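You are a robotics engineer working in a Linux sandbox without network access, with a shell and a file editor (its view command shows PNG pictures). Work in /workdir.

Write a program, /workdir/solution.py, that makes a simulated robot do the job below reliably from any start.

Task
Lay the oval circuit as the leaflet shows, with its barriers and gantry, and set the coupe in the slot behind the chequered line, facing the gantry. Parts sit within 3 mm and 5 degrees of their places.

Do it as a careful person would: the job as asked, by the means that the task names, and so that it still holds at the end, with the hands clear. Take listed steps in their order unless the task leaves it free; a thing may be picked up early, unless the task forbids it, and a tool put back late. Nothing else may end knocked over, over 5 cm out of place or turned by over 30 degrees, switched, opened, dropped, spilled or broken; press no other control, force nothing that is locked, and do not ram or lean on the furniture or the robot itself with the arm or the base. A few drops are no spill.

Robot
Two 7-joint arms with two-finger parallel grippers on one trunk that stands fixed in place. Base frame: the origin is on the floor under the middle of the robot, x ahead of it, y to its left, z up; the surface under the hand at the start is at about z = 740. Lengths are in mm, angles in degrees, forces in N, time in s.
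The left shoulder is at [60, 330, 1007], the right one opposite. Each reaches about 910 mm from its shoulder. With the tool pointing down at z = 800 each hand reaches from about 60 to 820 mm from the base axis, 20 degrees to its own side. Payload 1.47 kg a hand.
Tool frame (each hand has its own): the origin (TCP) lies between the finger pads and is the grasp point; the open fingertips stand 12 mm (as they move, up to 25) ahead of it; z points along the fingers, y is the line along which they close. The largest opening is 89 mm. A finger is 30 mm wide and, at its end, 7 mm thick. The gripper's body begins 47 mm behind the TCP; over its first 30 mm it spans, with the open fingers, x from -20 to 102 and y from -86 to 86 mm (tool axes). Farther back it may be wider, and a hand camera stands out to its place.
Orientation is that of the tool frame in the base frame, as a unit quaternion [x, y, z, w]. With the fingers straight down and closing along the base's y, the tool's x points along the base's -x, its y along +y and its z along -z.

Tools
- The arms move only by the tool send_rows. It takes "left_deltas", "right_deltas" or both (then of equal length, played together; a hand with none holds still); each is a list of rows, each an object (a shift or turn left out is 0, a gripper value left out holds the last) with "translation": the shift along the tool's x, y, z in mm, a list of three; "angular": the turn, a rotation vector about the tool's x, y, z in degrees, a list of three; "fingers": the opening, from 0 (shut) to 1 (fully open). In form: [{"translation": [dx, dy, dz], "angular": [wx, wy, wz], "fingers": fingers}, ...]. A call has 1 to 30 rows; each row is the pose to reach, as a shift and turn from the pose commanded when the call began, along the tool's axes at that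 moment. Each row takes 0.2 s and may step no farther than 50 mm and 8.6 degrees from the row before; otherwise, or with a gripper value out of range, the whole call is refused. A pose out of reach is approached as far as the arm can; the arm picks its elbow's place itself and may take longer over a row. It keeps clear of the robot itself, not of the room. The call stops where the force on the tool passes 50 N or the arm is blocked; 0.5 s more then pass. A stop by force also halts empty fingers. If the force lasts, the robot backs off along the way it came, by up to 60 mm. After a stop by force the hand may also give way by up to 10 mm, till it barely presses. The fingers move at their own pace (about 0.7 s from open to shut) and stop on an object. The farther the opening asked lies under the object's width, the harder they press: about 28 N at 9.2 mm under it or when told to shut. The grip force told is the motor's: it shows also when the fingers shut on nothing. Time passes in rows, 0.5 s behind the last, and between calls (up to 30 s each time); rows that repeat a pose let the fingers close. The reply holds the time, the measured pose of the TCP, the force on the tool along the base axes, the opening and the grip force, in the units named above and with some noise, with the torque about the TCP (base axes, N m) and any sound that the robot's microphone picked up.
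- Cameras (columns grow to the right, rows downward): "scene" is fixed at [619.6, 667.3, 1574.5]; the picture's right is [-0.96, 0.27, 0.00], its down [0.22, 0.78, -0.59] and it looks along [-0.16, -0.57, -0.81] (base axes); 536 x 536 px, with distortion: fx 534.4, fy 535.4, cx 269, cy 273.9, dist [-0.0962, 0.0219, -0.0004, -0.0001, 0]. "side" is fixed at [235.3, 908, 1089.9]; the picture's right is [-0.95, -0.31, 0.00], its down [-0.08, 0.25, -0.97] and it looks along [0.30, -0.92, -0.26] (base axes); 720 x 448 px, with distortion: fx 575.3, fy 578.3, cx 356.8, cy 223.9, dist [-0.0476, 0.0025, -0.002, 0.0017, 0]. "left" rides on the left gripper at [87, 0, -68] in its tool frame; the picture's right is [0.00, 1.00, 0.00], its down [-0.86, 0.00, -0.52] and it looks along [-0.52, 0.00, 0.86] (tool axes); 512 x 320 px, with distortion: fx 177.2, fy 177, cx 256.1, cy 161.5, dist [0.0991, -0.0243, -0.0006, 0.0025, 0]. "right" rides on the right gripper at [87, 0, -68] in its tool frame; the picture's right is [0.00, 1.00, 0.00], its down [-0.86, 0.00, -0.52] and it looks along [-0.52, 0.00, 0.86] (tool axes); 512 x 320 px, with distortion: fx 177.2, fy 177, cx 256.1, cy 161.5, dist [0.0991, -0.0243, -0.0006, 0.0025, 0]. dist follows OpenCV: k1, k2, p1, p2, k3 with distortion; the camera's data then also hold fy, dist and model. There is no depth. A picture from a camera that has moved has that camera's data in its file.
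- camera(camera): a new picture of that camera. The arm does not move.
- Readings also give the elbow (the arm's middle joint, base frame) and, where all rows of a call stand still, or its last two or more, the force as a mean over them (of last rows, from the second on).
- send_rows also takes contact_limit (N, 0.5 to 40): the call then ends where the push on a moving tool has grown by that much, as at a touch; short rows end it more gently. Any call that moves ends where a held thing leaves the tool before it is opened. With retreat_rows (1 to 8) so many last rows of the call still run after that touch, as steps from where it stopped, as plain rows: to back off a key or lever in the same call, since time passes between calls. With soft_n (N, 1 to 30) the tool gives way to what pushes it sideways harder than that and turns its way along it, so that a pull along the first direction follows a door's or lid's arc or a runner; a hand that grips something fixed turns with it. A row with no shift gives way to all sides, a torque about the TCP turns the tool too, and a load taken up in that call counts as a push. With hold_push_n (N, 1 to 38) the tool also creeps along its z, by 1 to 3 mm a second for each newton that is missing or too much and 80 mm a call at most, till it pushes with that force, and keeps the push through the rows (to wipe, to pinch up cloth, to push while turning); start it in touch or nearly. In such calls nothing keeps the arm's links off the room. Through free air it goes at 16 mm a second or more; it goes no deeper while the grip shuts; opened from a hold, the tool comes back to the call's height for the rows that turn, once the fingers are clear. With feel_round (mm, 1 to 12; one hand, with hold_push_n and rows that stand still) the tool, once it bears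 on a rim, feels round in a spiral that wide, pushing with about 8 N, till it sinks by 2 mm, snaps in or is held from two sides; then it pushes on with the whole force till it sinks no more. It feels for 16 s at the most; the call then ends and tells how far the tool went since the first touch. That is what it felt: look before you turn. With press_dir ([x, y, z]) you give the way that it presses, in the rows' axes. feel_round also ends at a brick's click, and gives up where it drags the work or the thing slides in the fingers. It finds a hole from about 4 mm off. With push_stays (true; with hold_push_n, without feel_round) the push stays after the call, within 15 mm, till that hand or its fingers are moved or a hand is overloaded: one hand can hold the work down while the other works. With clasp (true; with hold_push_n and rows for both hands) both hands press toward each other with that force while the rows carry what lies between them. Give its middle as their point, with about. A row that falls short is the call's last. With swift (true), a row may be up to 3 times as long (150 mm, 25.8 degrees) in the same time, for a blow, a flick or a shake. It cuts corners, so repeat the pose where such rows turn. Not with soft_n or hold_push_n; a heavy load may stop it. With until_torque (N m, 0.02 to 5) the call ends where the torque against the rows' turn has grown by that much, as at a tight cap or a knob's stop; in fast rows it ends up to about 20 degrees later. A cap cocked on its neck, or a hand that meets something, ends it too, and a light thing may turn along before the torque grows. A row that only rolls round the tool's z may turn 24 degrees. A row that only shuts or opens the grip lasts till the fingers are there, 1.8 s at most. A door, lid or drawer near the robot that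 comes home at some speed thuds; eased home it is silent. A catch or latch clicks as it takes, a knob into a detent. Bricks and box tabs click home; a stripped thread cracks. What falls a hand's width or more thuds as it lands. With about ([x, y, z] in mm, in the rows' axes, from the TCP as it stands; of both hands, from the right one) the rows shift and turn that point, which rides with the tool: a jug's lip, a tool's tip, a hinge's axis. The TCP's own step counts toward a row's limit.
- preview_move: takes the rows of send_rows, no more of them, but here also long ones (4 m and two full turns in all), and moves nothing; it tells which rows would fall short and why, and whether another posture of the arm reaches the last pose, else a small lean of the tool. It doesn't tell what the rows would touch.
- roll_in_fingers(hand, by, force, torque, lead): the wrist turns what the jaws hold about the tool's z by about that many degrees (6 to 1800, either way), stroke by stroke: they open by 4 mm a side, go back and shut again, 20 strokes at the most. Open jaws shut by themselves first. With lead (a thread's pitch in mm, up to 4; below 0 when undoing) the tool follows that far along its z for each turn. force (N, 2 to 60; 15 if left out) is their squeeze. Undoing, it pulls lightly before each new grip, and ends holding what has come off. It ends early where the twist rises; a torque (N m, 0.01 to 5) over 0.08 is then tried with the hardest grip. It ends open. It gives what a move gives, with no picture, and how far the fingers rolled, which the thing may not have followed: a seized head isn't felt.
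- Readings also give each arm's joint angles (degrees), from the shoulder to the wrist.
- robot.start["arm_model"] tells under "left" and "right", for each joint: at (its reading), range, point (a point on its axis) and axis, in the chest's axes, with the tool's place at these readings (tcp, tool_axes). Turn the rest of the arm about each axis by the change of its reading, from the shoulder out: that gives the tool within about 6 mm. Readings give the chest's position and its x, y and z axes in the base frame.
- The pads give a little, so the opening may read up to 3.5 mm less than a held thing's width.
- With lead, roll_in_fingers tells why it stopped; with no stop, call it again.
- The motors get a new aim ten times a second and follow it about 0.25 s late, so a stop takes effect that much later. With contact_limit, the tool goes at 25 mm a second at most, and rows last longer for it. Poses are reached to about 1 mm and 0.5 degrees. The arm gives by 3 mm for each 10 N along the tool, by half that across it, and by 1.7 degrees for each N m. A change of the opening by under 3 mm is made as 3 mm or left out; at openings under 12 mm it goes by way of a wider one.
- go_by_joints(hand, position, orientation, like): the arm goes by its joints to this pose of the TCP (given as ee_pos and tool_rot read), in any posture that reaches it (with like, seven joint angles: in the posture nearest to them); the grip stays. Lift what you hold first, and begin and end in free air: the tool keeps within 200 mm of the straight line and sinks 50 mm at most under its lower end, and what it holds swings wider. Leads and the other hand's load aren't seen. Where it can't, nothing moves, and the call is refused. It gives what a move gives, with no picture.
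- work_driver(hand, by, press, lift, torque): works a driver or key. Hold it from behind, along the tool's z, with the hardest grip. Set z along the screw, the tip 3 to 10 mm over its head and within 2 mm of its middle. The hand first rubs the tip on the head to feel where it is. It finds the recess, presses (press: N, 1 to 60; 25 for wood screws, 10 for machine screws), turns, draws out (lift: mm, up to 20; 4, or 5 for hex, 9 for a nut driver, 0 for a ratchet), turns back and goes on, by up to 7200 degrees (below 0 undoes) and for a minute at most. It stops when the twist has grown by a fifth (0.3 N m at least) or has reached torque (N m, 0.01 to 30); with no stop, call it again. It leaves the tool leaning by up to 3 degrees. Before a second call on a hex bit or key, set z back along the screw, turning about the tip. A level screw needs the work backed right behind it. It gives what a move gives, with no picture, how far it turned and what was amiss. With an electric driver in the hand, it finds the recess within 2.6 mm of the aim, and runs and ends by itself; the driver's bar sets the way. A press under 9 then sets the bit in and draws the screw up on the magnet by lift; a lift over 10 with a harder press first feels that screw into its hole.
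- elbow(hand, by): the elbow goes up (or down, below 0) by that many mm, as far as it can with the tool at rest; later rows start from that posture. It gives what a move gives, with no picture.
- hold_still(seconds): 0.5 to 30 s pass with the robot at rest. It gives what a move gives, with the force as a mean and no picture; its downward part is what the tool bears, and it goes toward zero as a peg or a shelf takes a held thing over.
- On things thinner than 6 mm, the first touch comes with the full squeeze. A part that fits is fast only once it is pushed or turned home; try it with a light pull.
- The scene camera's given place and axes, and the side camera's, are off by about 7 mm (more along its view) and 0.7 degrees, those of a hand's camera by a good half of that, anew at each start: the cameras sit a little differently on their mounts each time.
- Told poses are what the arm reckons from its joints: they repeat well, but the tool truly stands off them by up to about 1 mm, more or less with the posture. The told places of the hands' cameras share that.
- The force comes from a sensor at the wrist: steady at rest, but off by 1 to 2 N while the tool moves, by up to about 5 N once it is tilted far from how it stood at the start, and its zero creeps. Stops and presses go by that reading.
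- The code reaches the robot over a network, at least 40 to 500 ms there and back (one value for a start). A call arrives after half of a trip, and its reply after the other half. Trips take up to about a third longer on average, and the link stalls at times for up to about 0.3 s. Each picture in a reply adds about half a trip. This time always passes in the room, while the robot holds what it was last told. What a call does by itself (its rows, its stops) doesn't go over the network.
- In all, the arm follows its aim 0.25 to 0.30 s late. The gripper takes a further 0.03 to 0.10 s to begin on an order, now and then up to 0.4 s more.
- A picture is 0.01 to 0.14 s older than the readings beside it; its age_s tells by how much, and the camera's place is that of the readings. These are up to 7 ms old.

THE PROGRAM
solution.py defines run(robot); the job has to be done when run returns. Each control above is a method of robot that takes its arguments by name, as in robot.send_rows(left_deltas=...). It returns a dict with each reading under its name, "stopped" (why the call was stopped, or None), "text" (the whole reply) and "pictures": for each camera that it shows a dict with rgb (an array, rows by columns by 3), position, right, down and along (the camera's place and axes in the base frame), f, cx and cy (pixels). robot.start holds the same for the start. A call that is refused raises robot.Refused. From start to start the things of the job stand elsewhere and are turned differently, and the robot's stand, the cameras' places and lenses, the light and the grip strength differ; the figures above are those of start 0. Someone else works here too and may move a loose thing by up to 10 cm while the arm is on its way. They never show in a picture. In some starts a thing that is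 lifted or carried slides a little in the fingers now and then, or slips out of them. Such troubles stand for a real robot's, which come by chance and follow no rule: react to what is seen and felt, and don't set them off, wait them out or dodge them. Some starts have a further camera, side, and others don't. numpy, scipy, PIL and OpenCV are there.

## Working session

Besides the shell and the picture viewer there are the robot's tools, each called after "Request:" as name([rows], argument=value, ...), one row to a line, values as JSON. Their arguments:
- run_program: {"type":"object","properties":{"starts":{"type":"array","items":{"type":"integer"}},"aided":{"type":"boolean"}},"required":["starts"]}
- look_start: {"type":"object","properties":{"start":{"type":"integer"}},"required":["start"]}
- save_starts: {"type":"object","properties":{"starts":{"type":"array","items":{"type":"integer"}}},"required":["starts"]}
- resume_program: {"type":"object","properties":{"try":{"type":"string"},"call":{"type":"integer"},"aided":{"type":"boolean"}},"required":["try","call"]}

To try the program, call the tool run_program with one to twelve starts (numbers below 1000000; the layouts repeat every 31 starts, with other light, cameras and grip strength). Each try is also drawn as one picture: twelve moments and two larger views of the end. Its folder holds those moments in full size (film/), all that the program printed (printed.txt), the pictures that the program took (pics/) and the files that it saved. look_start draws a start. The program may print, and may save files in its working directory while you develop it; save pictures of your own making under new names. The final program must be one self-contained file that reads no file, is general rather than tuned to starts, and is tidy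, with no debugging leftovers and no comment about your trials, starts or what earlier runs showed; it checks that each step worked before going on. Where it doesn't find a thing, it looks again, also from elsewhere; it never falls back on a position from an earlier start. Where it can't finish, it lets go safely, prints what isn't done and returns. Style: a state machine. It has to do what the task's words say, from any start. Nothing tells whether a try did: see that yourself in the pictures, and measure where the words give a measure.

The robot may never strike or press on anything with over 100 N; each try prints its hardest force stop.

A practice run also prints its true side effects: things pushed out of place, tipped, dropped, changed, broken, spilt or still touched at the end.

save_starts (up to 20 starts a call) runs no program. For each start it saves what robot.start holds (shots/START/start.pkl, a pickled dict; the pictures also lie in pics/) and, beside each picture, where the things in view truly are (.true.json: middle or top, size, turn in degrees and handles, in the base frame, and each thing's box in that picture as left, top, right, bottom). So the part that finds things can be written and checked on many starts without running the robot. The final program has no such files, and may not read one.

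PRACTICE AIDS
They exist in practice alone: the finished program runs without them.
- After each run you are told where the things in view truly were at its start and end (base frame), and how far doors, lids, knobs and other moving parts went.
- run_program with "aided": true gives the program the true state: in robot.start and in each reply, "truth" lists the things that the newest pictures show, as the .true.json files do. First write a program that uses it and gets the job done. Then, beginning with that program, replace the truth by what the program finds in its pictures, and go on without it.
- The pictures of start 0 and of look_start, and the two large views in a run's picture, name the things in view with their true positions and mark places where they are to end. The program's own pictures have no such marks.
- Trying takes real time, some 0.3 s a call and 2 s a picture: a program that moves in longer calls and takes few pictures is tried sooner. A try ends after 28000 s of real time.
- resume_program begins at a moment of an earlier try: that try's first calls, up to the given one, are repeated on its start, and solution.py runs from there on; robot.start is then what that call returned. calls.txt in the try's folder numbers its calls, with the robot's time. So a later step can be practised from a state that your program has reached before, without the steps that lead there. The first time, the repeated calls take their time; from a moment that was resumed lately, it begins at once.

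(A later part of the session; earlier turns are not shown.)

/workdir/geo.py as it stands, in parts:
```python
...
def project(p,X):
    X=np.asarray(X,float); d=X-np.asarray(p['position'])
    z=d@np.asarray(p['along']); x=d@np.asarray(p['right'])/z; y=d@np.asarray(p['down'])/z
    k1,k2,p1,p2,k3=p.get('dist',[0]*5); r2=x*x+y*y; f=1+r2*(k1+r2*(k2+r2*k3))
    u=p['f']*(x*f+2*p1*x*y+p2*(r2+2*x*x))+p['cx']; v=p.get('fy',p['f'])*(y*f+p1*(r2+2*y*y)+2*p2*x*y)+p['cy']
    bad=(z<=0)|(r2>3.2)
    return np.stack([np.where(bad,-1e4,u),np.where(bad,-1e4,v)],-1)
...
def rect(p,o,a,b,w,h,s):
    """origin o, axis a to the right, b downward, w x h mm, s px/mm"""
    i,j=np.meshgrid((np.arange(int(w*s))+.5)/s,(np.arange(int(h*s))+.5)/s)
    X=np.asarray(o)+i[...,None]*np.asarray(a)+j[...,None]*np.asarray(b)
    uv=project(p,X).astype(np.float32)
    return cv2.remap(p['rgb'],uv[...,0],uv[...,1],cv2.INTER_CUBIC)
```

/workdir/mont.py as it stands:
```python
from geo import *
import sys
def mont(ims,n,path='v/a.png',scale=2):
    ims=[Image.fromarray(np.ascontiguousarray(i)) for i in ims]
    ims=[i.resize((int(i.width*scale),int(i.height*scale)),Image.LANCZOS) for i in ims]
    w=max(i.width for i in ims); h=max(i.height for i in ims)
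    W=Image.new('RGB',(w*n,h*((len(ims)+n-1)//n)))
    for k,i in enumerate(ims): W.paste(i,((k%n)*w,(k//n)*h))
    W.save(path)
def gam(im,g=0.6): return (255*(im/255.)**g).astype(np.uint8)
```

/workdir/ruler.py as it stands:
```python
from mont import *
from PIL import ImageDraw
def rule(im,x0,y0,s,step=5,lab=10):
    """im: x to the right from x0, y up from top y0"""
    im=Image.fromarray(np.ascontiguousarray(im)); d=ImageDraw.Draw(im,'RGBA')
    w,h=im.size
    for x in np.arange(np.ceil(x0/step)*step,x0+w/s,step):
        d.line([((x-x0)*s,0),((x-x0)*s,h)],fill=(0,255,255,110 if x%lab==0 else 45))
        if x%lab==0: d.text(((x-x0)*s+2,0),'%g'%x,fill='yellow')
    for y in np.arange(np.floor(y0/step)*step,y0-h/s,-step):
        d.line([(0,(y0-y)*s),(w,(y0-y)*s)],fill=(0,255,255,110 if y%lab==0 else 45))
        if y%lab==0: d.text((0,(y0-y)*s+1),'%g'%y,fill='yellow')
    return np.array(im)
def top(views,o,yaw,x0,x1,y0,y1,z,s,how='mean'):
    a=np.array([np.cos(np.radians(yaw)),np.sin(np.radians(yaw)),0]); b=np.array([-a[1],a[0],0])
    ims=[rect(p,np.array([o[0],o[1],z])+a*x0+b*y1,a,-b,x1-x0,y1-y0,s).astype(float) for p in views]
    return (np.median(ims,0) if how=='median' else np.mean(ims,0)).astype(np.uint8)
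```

View /workdir/v/a.png

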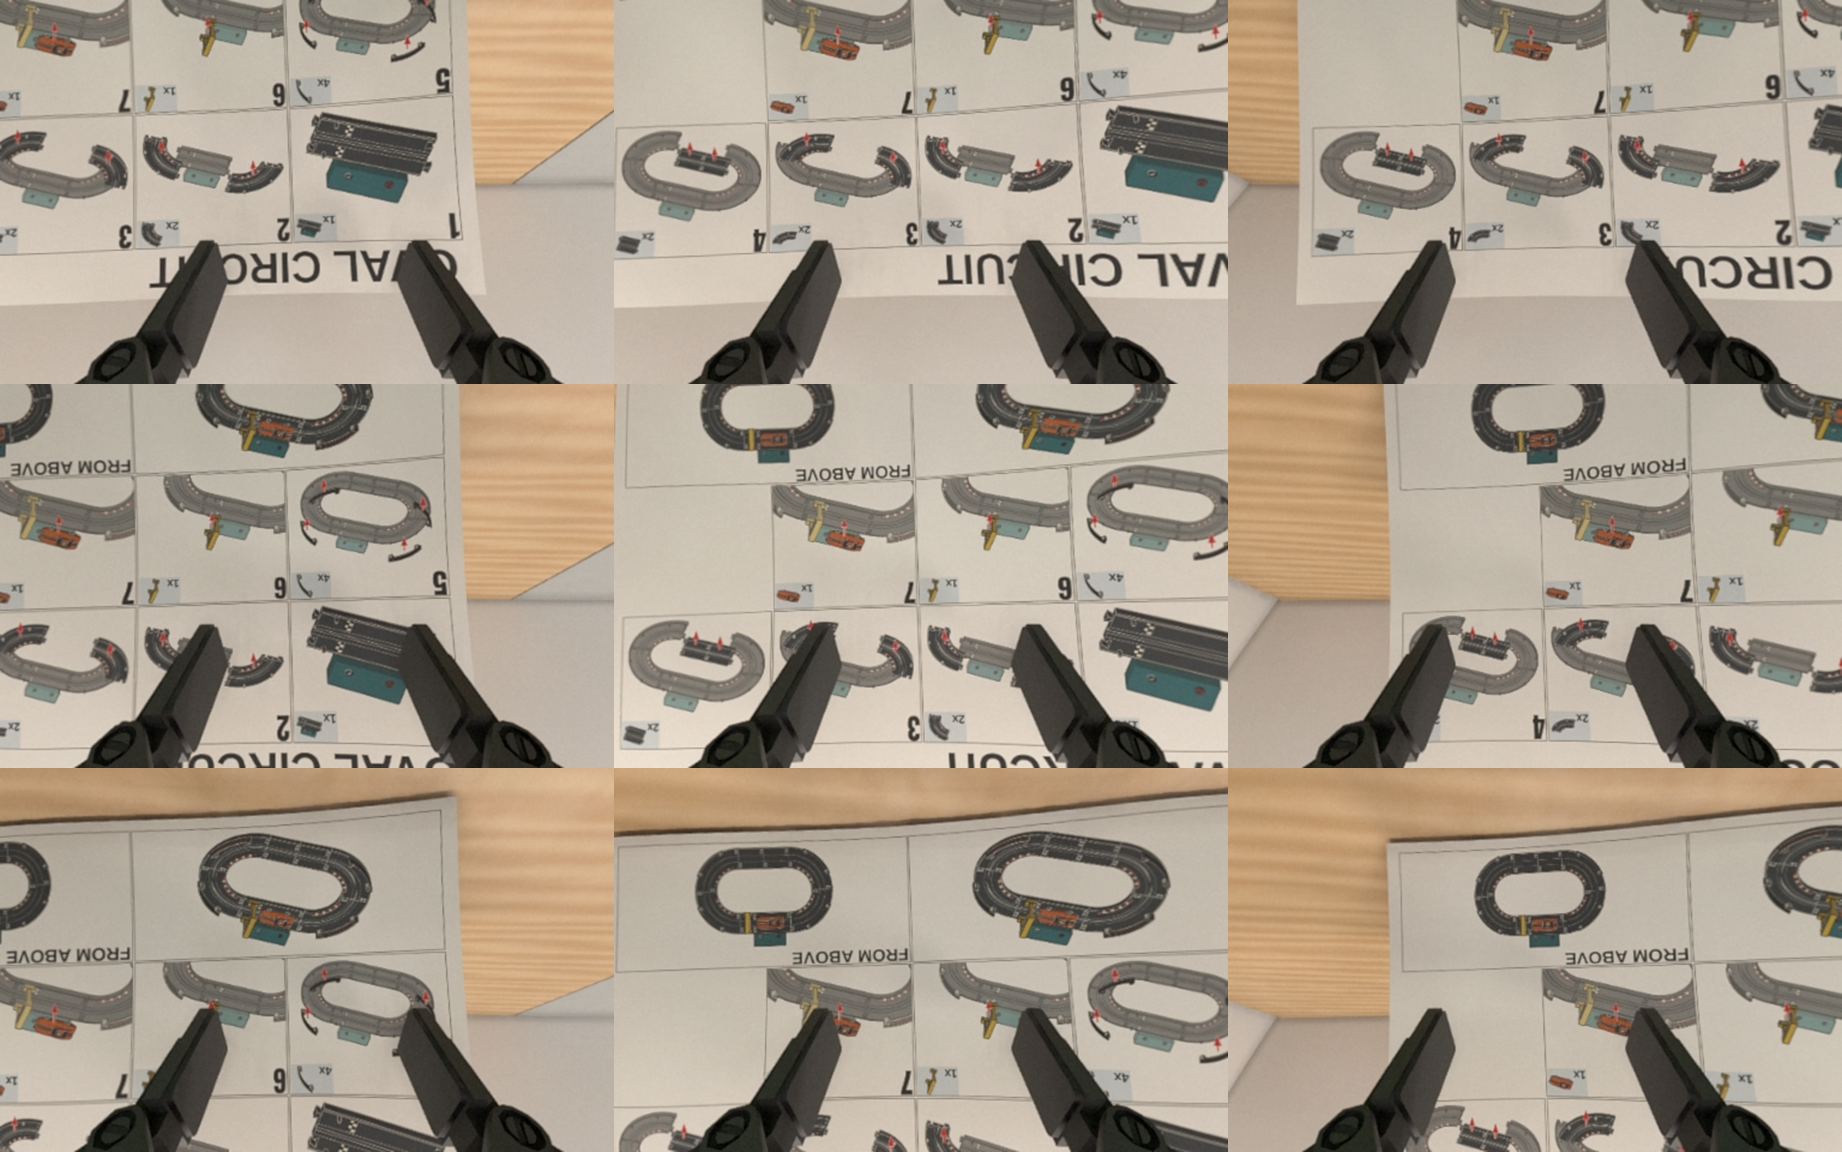

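View /workdir/v/b.png

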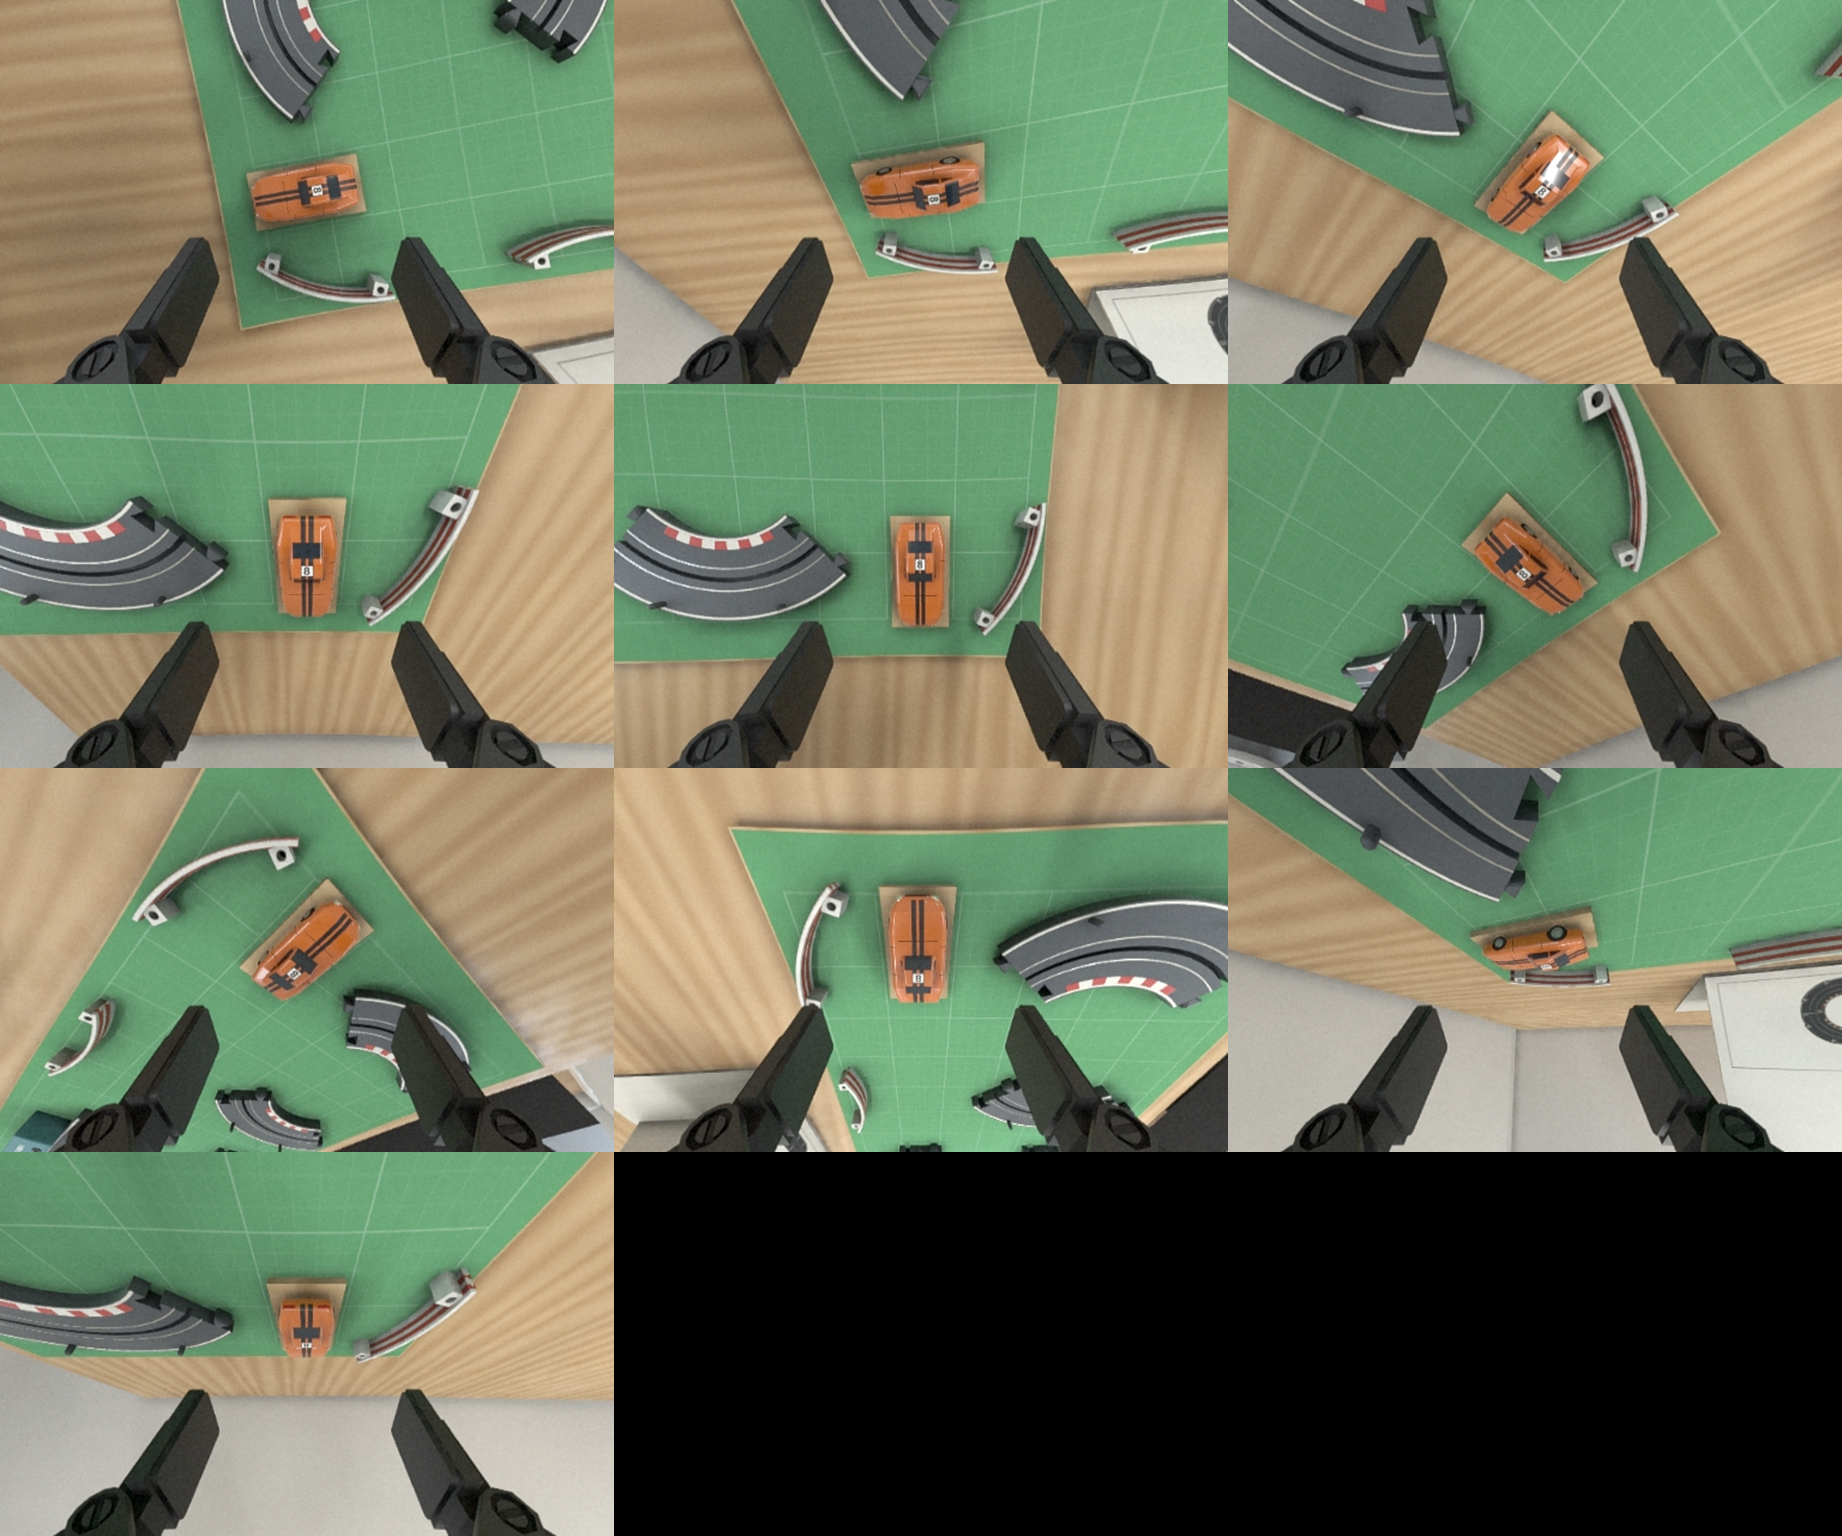

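```bash
cd /workdir; cat > leaf.py <<'E'
from mont import *
from ruler import rule
S=pickle.load(open('runs/005_start5/shots.pkl','rb'))
S4=pickle.load(open('runs/004_start0/shots.pkl','rb'))
print([(i,s['tag'],np.round(s['position'])) for i,s in enumerate(S4)])
ims=[]
for p in [S[7],S[8],S[4],S[5]]:
    ims.append(p['rgb'])
mont([gam(s['rgb'],.8) for s in S4],4,scale=0.9)
E
python leaf.py; cat runs/005_start5/printed.txt | head -30; ls runs/005_start5; cat runs/005_start5/pics/000_scene.json; grep -l leaflet -r runs/005_start5 shots/5 | head
```

```text
[(0, 'leaf', array([ 703.,  108., 1044.])), (1, 'leaf', array([ 701.,  104., 1044.])), (2, 'leaf', array([ 700.,   99., 1043.])), (3, 'leaf', array([ 699.,   93., 1042.])), (4, 'leaf', array([653., 362., 974.])), (5, 'leaf', array([652., 263., 973.])), (6, 'leaf', array([652., 184., 974.])), (7, 'leaf', array([652.,  94., 973.])), (8, 'leaf', array([611., 365., 914.])), (9, 'leaf', array([610., 264., 914.])), (10, 'leaf', array([611., 183., 915.])), (11, 'leaf', array([610.,  93., 915.]))]
{'stopped': None, 'text': 'left hand would fall short: row 2 (row 2: joint 1 at its end (1 is at the shoulder); short by 220.0 mm and 0.0 degrees; no clear posture reaches the last pose from here)', 'left hand would fall short': 'row 2 (row 2: joint 1 at its end (1 is at the shoulder); short by 220.0 mm and 0.0 degrees; no clear posture reaches the last pose from here)', 'pictures': {}}
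{'stopped': None, 'text': 'every row is in reach', 'every row is in reach': '', 'pictures': {}}
left at [ 789.2  239.8 1006.3] err [-0.2  -0.2   0.18] [ 0.05  0.59 -0.22] t 2.7 [155.1, -47.1, -123.9, 68.4, -50.5, 60.0, -149.8]
left at [ 789.4  129.6 1005.3] err [-0.   -0.4  -0.82] [ 0.14  0.35 -0.09] t 4.2 [170.8, -52.3, -125.6, 57.3, -55.7, 65.8, -142.3]
SHORT : [[1.0, 0.0001, 0.0], [-0.0001, 1.0, 0.0], [0.0, 0.0, 1.0]]
left at [748.2 238.1 946.3] err [-1.2  -1.9   0.18] [-0.09 -0.24 -0.14] t 7.2 [137.1, -73.7, -85.6, 86.8, -92.6, 76.6, -133.5]
left at [748.6 128.7 946.5] err [-0.8  -1.3   0.38] [-0.03 -0.02  0.11] t 8.6 [152.7, -72.6, -88.4, 78.3, -93.9, 79.0, -126.8]
left at [749.6  21.2 946.4] err [0.2  1.2  0.28] [-0.03 -0.13  0.11] t 10.7 [172.3, -72.6, -92.8, 61.7, -94.5, 80.6, -124.8]
left at [714.6 238.9 886.5] err [ 0.2  -1.1   0.38] [-0.2  -0.24 -0.16] t 12.7 [130.5, -75.9, -89.4, 99.0, -96.5, 71.7, -127.1]
left at [714.9 130.7 886.1] err [ 0.5   0.7  -0.02] [-0.03 -0.13  0.11] t 14.7 [146.0, -75.2, -91.2, 91.6, -97.8, 74.9, -119.3]
left at [714.   19.3 885.8] err [-0.4  -0.7  -0.32] [-0.   -0.02 -0.  ] t 16.2 [164.7, -76.0, -93.3, 77.6, -99.0, 78.0, -115.5]
left at [520.6  99.7 899.7] err [ 0.6 -0.3 -0.3] [-0.11 -0.11 -0.11] t 18.8 [141.0, -74.6, -79.8, 107.1, -72.3, 94.7, -109.9]
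left at [587.1  74.6 794.7] err [-0.34 -0.4   0.74] [-0.23 -0.21 -0.11] t 21.1 [151.5, -81.6, -92.4, 93.8, -81.8, 86.9, -115.2]
left at [601.4  73.9 800.7] err [-2.89 -1.1  -1.14] [-0.03 -5.22 -0.11] t 22.6 [175.7, -84.3, -94.3, 46.5, -64.9, 109.6, -134.8]
left at [578.9  58.6 790.9] err [-1.97 -0.53 -3.06] [-0.05 -5.41 -0.23] t 25.1 [151.1, -82.6, -91.9, 99.0, -88.0, 85.2, -155.1]
SHORT : [[1.0, 0.0, 0.0], [0.0, 1.0, 0.0], [0.0, 0.0, 1.0]]
SHORT : [[1.0, 0.0, 0.0], [0.0, 1.0, 0.0], [0.0, 0.0, 1.0]]
left at [587.2  53.1 797.9] err [-0.64  0.94 -0.2 ] [-1.62 -1.13 -1.41] t 30.2 [175.4, -84.7, -90.0, 61.5, -81.4, 111.3, -168.7]
left at [575.7  77.2 857.6] err [-2.16  2.2  -1.1 ] [-1.63 -1.4  -1.74] t 32.3 [158.8, -83.2, -82.9, 76.8, -71.6, 105.3, -122.8]
left at [581.   91.7 792.1] err [ 0.13  0.83 -1.86] [-1.4  -1.3  -1.82] t 34.4 [146.6, -86.5, -88.5, 99.0, -86.8, 89.0, -71.2]
left at [565.3  99.  791.4] err [ 0.3   1.56 -2.56] [-1.36 -1.46 -1.62] t 36.5 [143.5, -85.3, -89.3, 103.7, -86.0, 87.6, -24.5]
left at [565.4 108.9 795.5] err [ 0.4  1.6 -2.6] [-1.33 -1.41 -1.8 ] t 38.0 [129.6, -97.3, -86.8, 110.9, -85.0, 75.8, -32.8]
left at [563.7  61.  813.2] err [-1.3   1.83 -0.85] [-1.57 -1.47 -1.64] t 40.1 [168.5, -75.4, -96.3, 84.4, -84.0, 105.8, -20.7]
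SHORT : [[1.0, 0.0, 0.0], [0.0, 1.0, 0.0001], [0.0, -0.0001, 1.0]]
left at [540.6 214.1 794.8] err [0.16 1.1  0.84] [ 0.23 -0.1   0.23] t 44.9 [124.9, -89.5, -85.2, 116.0, -87.5, 94.3, -118.9]
left at [557.6 212.9 802.6] err [ 0.31 -0.1   0.76] [0.14 0.22 0.08] t 46.6 [148.1, -87.2, -88.4, 73.9, -65.2, 114.9, -132.5]
left at [534.2 197.8 795.4] err [0.33 0.67 1.44] [-0.03  0.04 -0.03] t 48.9 [126.7, -91.6, -84.0, 116.4, -88.7, 96.2, -161.9]
SHORT : [[1.0, 0.0, 0.0], [0.0, 1.0, 0.0], [0.0, 0.0, 1.0]]
SHORT : [[1.0, 0.0, 0.0], [0.0, 1.0, 0.0], [0.0, 0.0, 1.0]]
left at [533.6 228.5 794.1] err [-0.27 -0.37  0.14] [ 0.04  0.29 -0.33] t 54.9 [122.1, -92.0, -83.9, 117.9, -88.6, 96.5, -75.2]
calls.txt
film
film.png
pics
printed.txt
shots.pkl
solution.py
{"position": [816.2, -354.6, 1706.8], "right": [0.697, 0.7171, 0.0], "down": [0.6196, -0.6023, -0.5034], "along": [-0.361, 0.3509, -0.864], "f": 495.8, "cx": 269.0, "cy": 273.9, "fy": 496.7, "dist": [-0.0962, 0.0219, -0.0004, -0.0001, 0], "model": "radial", "age_s": 0.064}shots/5/pics/000_side.true.json
shots/5/pics/000_scene.true.json
shots/5/pics/000_right.true.json
shots/5/pics/000_left.true.json
```

View /workdir/v/a.png

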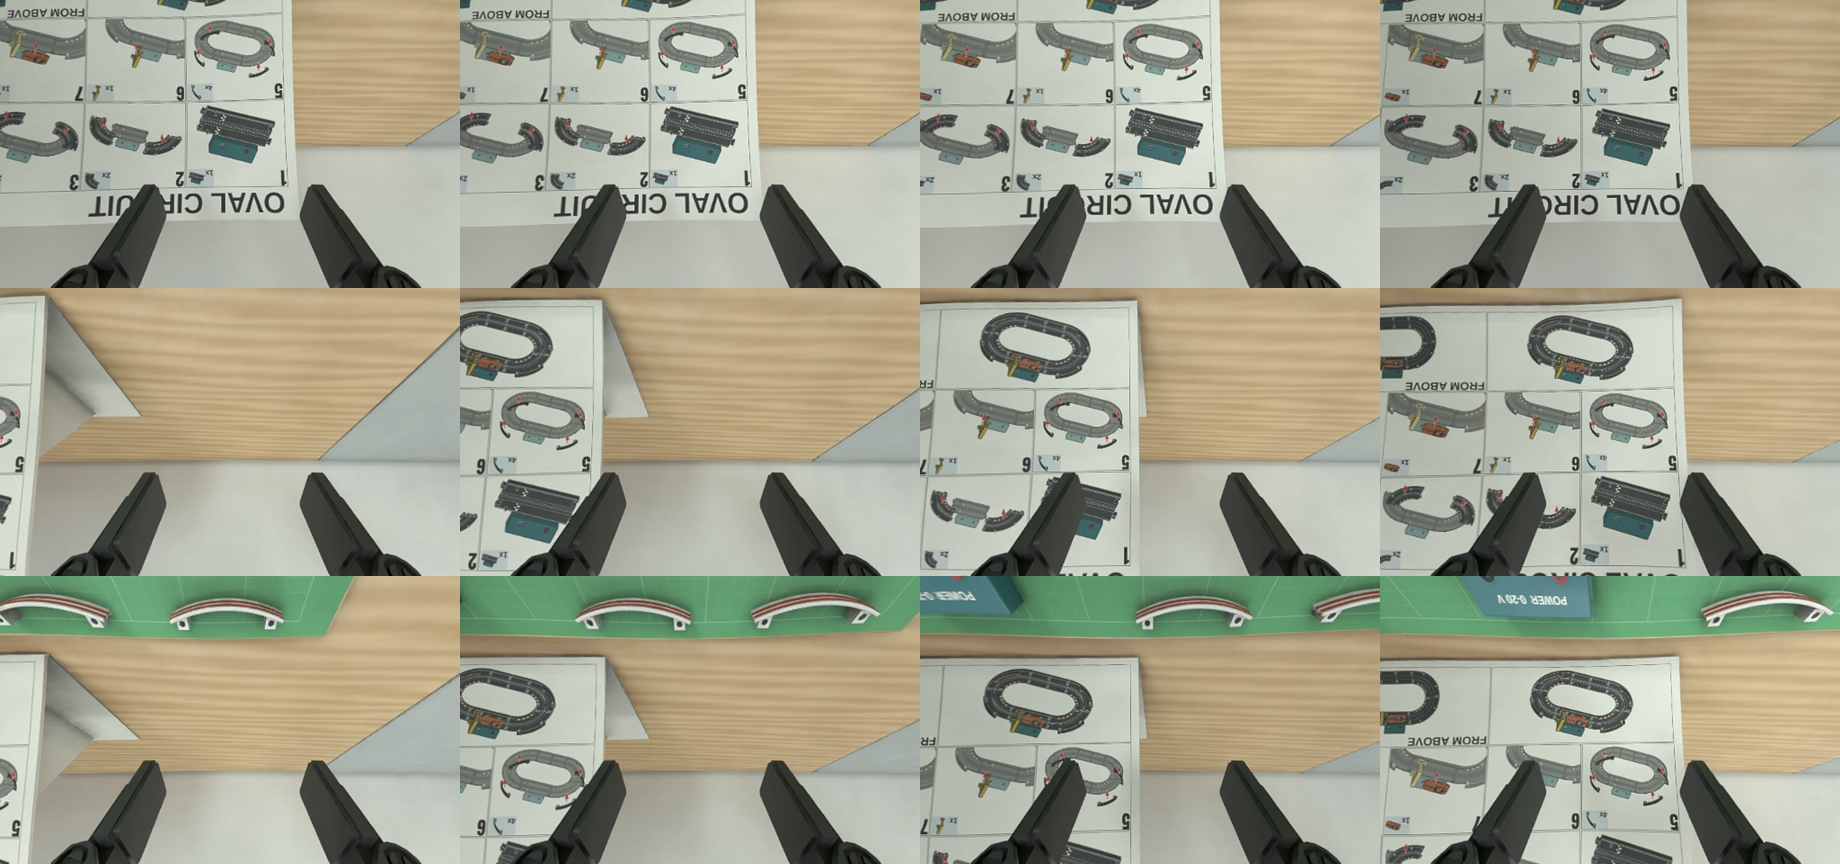

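```bash
cd /workdir; cat > leaf.py <<'E'
from mont import *
from ruler import rule
from scipy.optimize import least_squares
from scipy.ndimage import map_coordinates
S=pickle.load(open('runs/005_start5/shots.pkl','rb'))
def nrm(p,uv):
    K=np.array([[p['f'],0,p['cx']],[0,p['fy'],p['cy']],[0,0,1]])
    return cv2.undistortPointsIter(np.asarray(uv,float).reshape(-1,1,2),K,np.asarray(p['dist'],float),None,None,(3,50,1e-9)).reshape(-1,2)
def pix(p,n):
    q=dict(p,position=[0,0,0],right=[1,0,0],down=[0,1,0],along=[0,0,1])
    return project(q,np.concatenate([n,np.ones_like(n[...,:1])],-1))
def ring(R):
    P=[];N=[]
    for a in np.radians(np.arange(-90,91,4)):
        for s in (1,-1):
            n=np.array([s*np.cos(a),np.sin(a)]); P.append([s*65,-85]+R*n);N.append(n)
    for x in np.arange(-60,61,6):
        P.append([x,-85-R]);N.append([0,-1])
        if R<60: P.append([x,-85+R]);N.append([0,1])
    return np.array(P),np.array(N)
out=[]
for k,box in ((7,(695-614,838-614,846-768,932-768)),(8,(1474-1228,1606-1228,850-768,936-768))):
    p=S[k]; l,r,t,b=np.array(box)/1.2
    src=np.array([[178,-85],[-178,-85],[0,-198],[0,28]],np.float32)
    dst=nrm(p,[[l,(t+b)/2],[r,(t+b)/2],[(l+r)/2,t],[(l+r)/2,b]]).astype(np.float32)
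    H=cv2.getPerspectiveTransform(src,dst); g=p['rgb'].astype(float).mean(2)
    def ap(H,P): q=np.concatenate([P,np.ones_like(P[...,:1])],-1)@H.T; return q[...,:2]/q[...,2:]
    for rng in (25,15,10,8,8):
        A=[];B=[];Ns=[]
        for R,sg in ((113,1),(57,-1)):
            P,N=ring(R); s=np.arange(-rng,rng+.1,.25)
            uv=pix(p,ap(H,P[:,None]+s[None,:,None]*N[:,None]*sg)); v=map_coordinates(g,[uv[...,1],uv[...,0]],order=3)
            d=v[:,8:]-v[:,:-8]; j=d.argmax(1); A+=list(P);B+=list(ap(H,P+s[j+4][:,None]*N*sg));Ns+=list(N)
        A,B,Ns=map(np.array,(A,B,Ns)); out_=np.arange(len(A))<len(ring(113)[0])
        def f(h):
            HH=H@(np.eye(3)+np.append(h[:8],0).reshape(3,3)*[[1,1,100],[1,1,100],[.01,.01,1]])
            return ((ap(np.linalg.inv(HH),B)-A)*Ns).sum(1)-np.where(out_,h[8],h[9])
        o=least_squares(f,np.zeros(10),loss='cauchy',f_scale=1); h=o.x
        H=H@(np.eye(3)+np.append(h[:8],0).reshape(3,3)*[[1,1,100],[1,1,100],[.01,.01,1]])
        print(np.round(h,3),np.median(abs(o.fun)))
    s=8; X,Y=np.meshgrid(np.arange(-80,80,1/s),np.arange(70,-40,-1/s))
    uv=pix(p,ap(H,np.stack([X,Y],-1))).astype(np.float32)
    out.append(rule(gam(cv2.remap(p['rgb'],uv[...,0],uv[...,1],cv2.INTER_CUBIC),.7),-80,70,s,10,10))
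    x=X[0]; im=cv2.remap(p['rgb'],uv[...,0],uv[...,1],cv2.INTER_CUBIC).astype(float)
    prof=im[(abs(Y[:,0])<12)&(abs(Y[:,0])>4)].mean(0)
    print([(int(a),int(b[0]-b[2]),int(b[1])) for a,b in zip(x[::16],prof[::16])])
mont(out,1,scale=1)
E
python leaf.py
```

```text
[-2.400e-02 -2.600e-02  4.800e-02  2.700e-02  3.200e-02  4.800e-02
 -2.000e-03 -3.000e-03 -2.190e+00 -2.308e+00] 0.7521043182326359
[-0.002 -0.008 -0.006  0.002 -0.005 -0.007  0.    -0.    -1.642 -1.742] 0.6549528956179358
[-0.003 -0.003 -0.002  0.    -0.006 -0.003  0.     0.002 -1.431 -1.567] 0.5745012639898932
[-0.000e+00 -4.000e-03 -4.000e-03  1.000e-03 -1.000e-03 -0.000e+00
 -0.000e+00  1.000e-03 -1.414e+00 -1.585e+00] 0.578715810790801
[-1.000e-03  1.000e-03  1.000e-03 -1.000e-03 -3.000e-03 -2.000e-03
  0.000e+00  0.000e+00 -1.219e+00 -1.481e+00] 0.6129834804648684
[(-80, 3, 40), (-78, 3, 43), (-76, 3, 46), (-74, 4, 46), (-72, 4, 46), (-70, 5, 48), (-68, 7, 54), (-66, 8, 73), (-64, 8, 80), (-62, 7, 58), (-60, 5, 43), (-58, 4, 40), (-56, 4, 43), (-54, 5, 44), (-52, 8, 43), (-50, 12, 44), (-48, 21, 51), (-46, 31, 59), (-44, 41, 62), (-42, 49, 61), (-40, 50, 56), (-38, 48, 53), (-36, 43, 49), (-34, 38, 46), (-32, 34, 45), (-30, 34, 47), (-28, 36, 51), (-26, 39, 52), (-24, 41, 53), (-22, 42, 54), (-20, 41, 54), (-18, 38, 54), (-16, 35, 54), (-14, 34, 53), (-12, 35, 53), (-10, 40, 54), (-8, 47, 60), (-6, 53, 65), (-4, 58, 65), (-2, 61, 63), (0, 62, 61), (2, 63, 62), (4, 64, 62), (6, 65, 61), (8, 65, 60), (10, 66, 59), (12, 65, 59), (14, 64, 59), (16, 59, 59), (18, 52, 57), (20, 42, 51), (22, 30, 49), (24, 22, 53), (26, 14, 59), (28, 9, 61), (30, 8, 56), (32, 7, 46), (34, 11, 41), (36, 17, 47), (38, 31, 67), (40, 50, 90), (42, 67, 100), (44, 83, 109), (46, 89, 111), (48, 83, 109), (50, 67, 87), (52, 45, 59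), (54, 28, 45), (56, 14, 44), (58, 8, 50), (60, 7, 54), (62, 6, 58), (64, 5, 59), (66, 5, 54), (68, 4, 47), (70, 4, 44), (72, 4, 44), (74, 4, 44), (76, 4, 43), (78, 3, 43)]
[-0.012 -0.046  0.005  0.049 -0.039 -0.047  0.009 -0.006  2.464  0.487] 0.66945878291331
[ 0.01   0.012  0.008 -0.002  0.015  0.006 -0.    -0.004  1.617  0.111] 0.7021278409789096
[ 0.000e+00  0.000e+00 -0.000e+00  0.000e+00 -1.000e-03  0.000e+00
 -0.000e+00  1.000e-03  1.575e+00  5.000e-02] 0.6546289124347563
[ 3.000e-03  2.000e-03  2.000e-03 -1.000e-03  6.000e-03  4.000e-03
  0.000e+00 -0.000e+00  1.022e+00 -2.570e-01] 0.6965464029600832
[-4.000e-03 -4.000e-03 -6.000e-03  2.000e-03 -8.000e-03 -7.000e-03
 -1.000e-03  0.000e+00  1.971e+00  2.510e-01] 0.715732808179665
[(-80, 4, 50), (-78, 4, 46), (-76, 4, 42), (-74, 4, 42), (-72, 4, 45), (-70, 5, 49), (-68, 5, 54), (-66, 6, 59), (-64, 6, 65), (-62, 5, 62), (-60, 5, 54), (-58, 5, 50), (-56, 5, 46), (-54, 5, 45), (-52, 9, 44), (-50, 14, 46), (-48, 23, 50), (-46, 34, 55), (-44, 44, 58), (-42, 51, 59), (-40, 54, 57), (-38, 52, 54), (-36, 47, 50), (-34, 42, 46), (-32, 39, 44), (-30, 38, 46), (-28, 39, 49), (-26, 42, 53), (-24, 46, 55), (-22, 47, 56), (-20, 46, 57), (-18, 43, 56), (-16, 38, 52), (-14, 36, 47), (-12, 36, 44), (-10, 40, 49), (-8, 45, 60), (-6, 53, 63), (-4, 61, 59), (-2, 65, 56), (0, 68, 55), (2, 69, 57), (4, 70, 58), (6, 71, 57), (8, 71, 58), (10, 70, 58), (12, 69, 58), (14, 66, 58), (16, 61, 59), (18, 55, 60), (20, 44, 57), (22, 34, 55), (24, 24, 53), (26, 16, 56), (28, 12, 62), (30, 9, 64), (32, 9, 62), (34, 11, 57), (36, 18, 57), (38, 27, 68), (40, 44, 83), (42, 62, 97), (44, 79, 110), (46, 87, 116), (48, 85, 114), (50, 73, 93), (52, 53, 66), (54, 35, 51), (56, 18, 43), (58, 11, 44), (60, 6, 45), (62, 5, 48), (64, 5, 56), (66, 5, 59), (68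, 5, 51), (70, 4, 47), (72, 4, 45), (74, 4, 43), (76, 4, 43), (78, 4, 43)]
```

View /workdir/v/a.png

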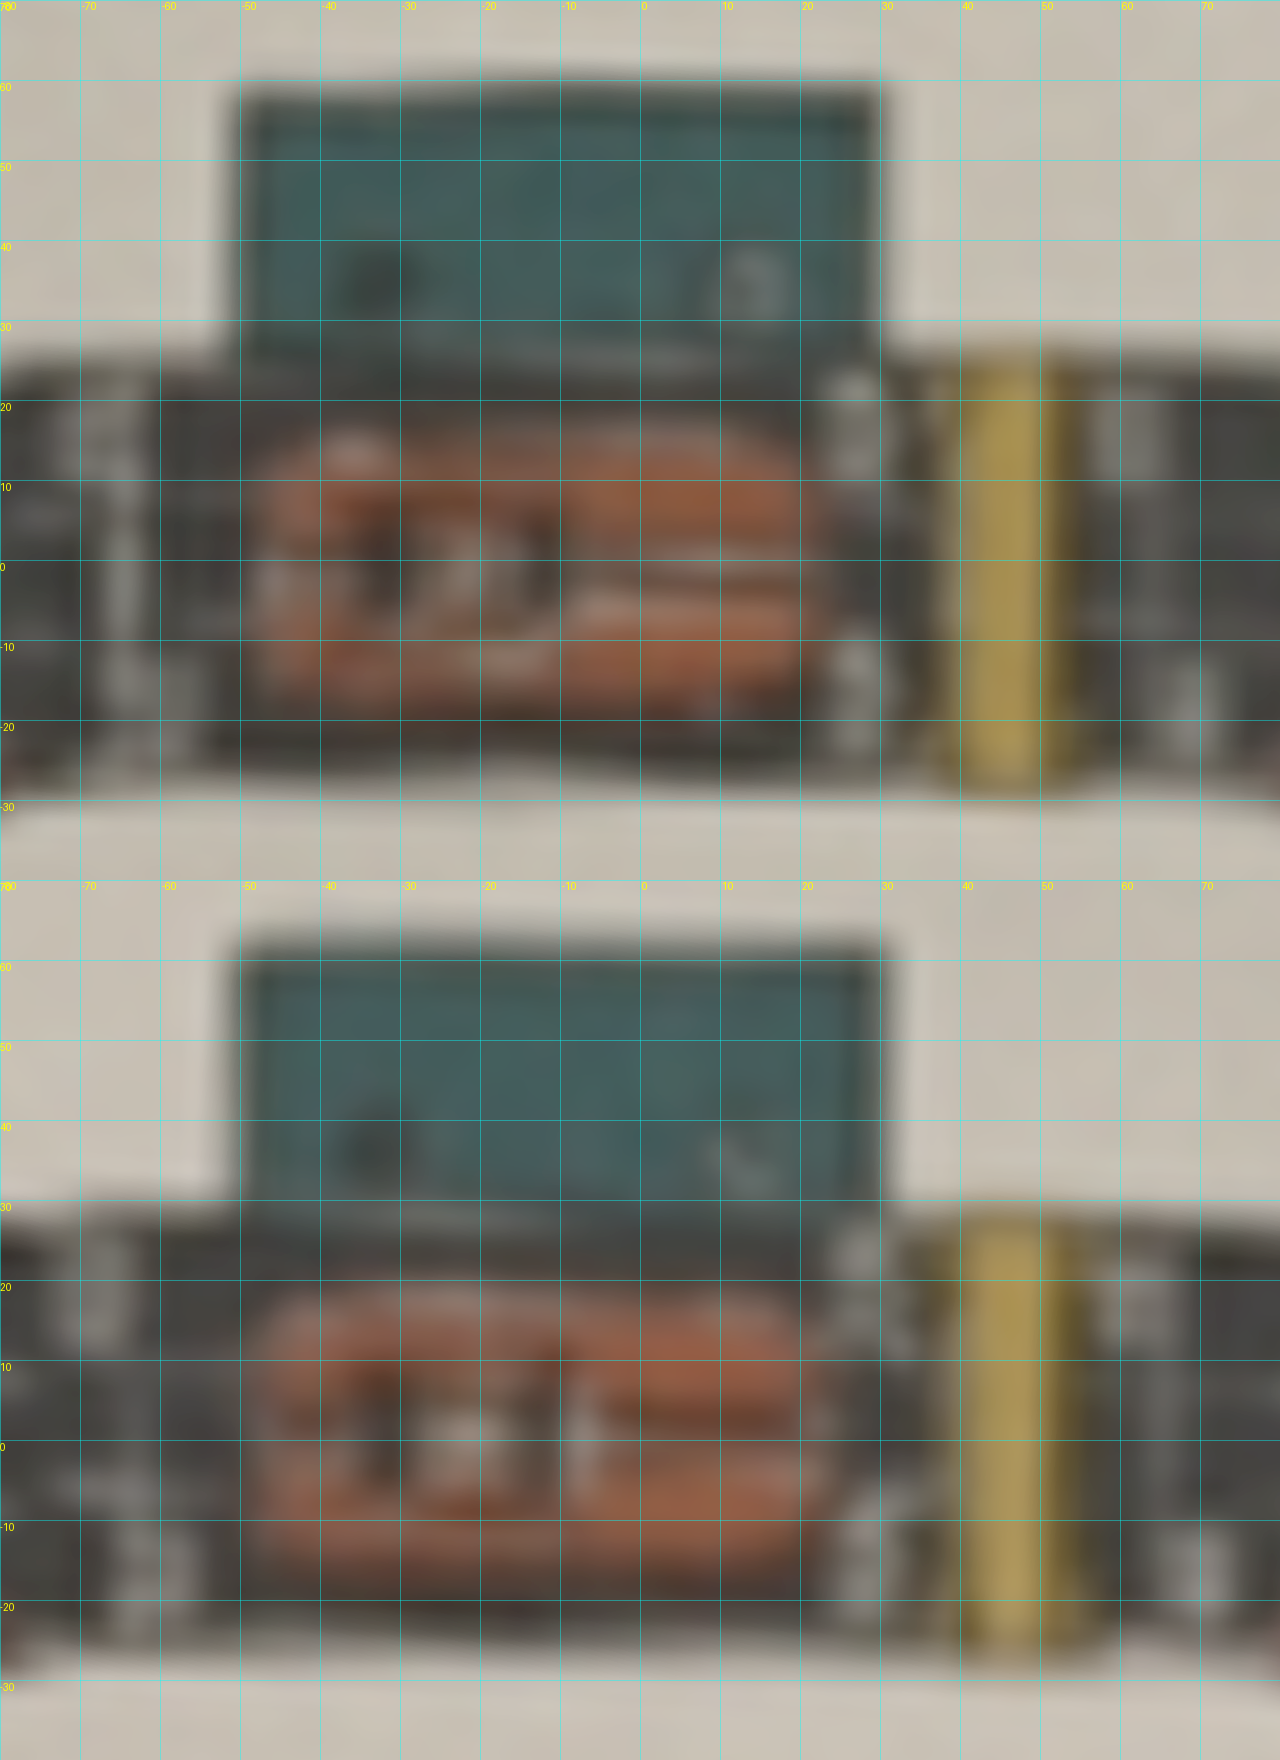

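```bash
cd /workdir; cat > m1.py <<'E'
from ruler import *
S=pickle.load(open('cal7.pkl','rb'))
# coupe: top views at several heights, side view
o=(565,-391)
ims=[]
for z in (760,764,770):
    ims.append(rule(top([S[4]],o,-90,-45,45,-25,25,z,10),-45,25,10))
    ims.append(rule(top([S[7]],o,-90,-45,45,-25,25,z,10),-45,25,10))
for k in (8,1):
    im=rect(S[k],[565-16,-391+45,775],[0,-1,0],[0,0,-1],90,35,10); ims.append(rule(im,-45,775,10))
mont(ims,2,scale=1)
E
python m1.py
```

```text
(no output)
```

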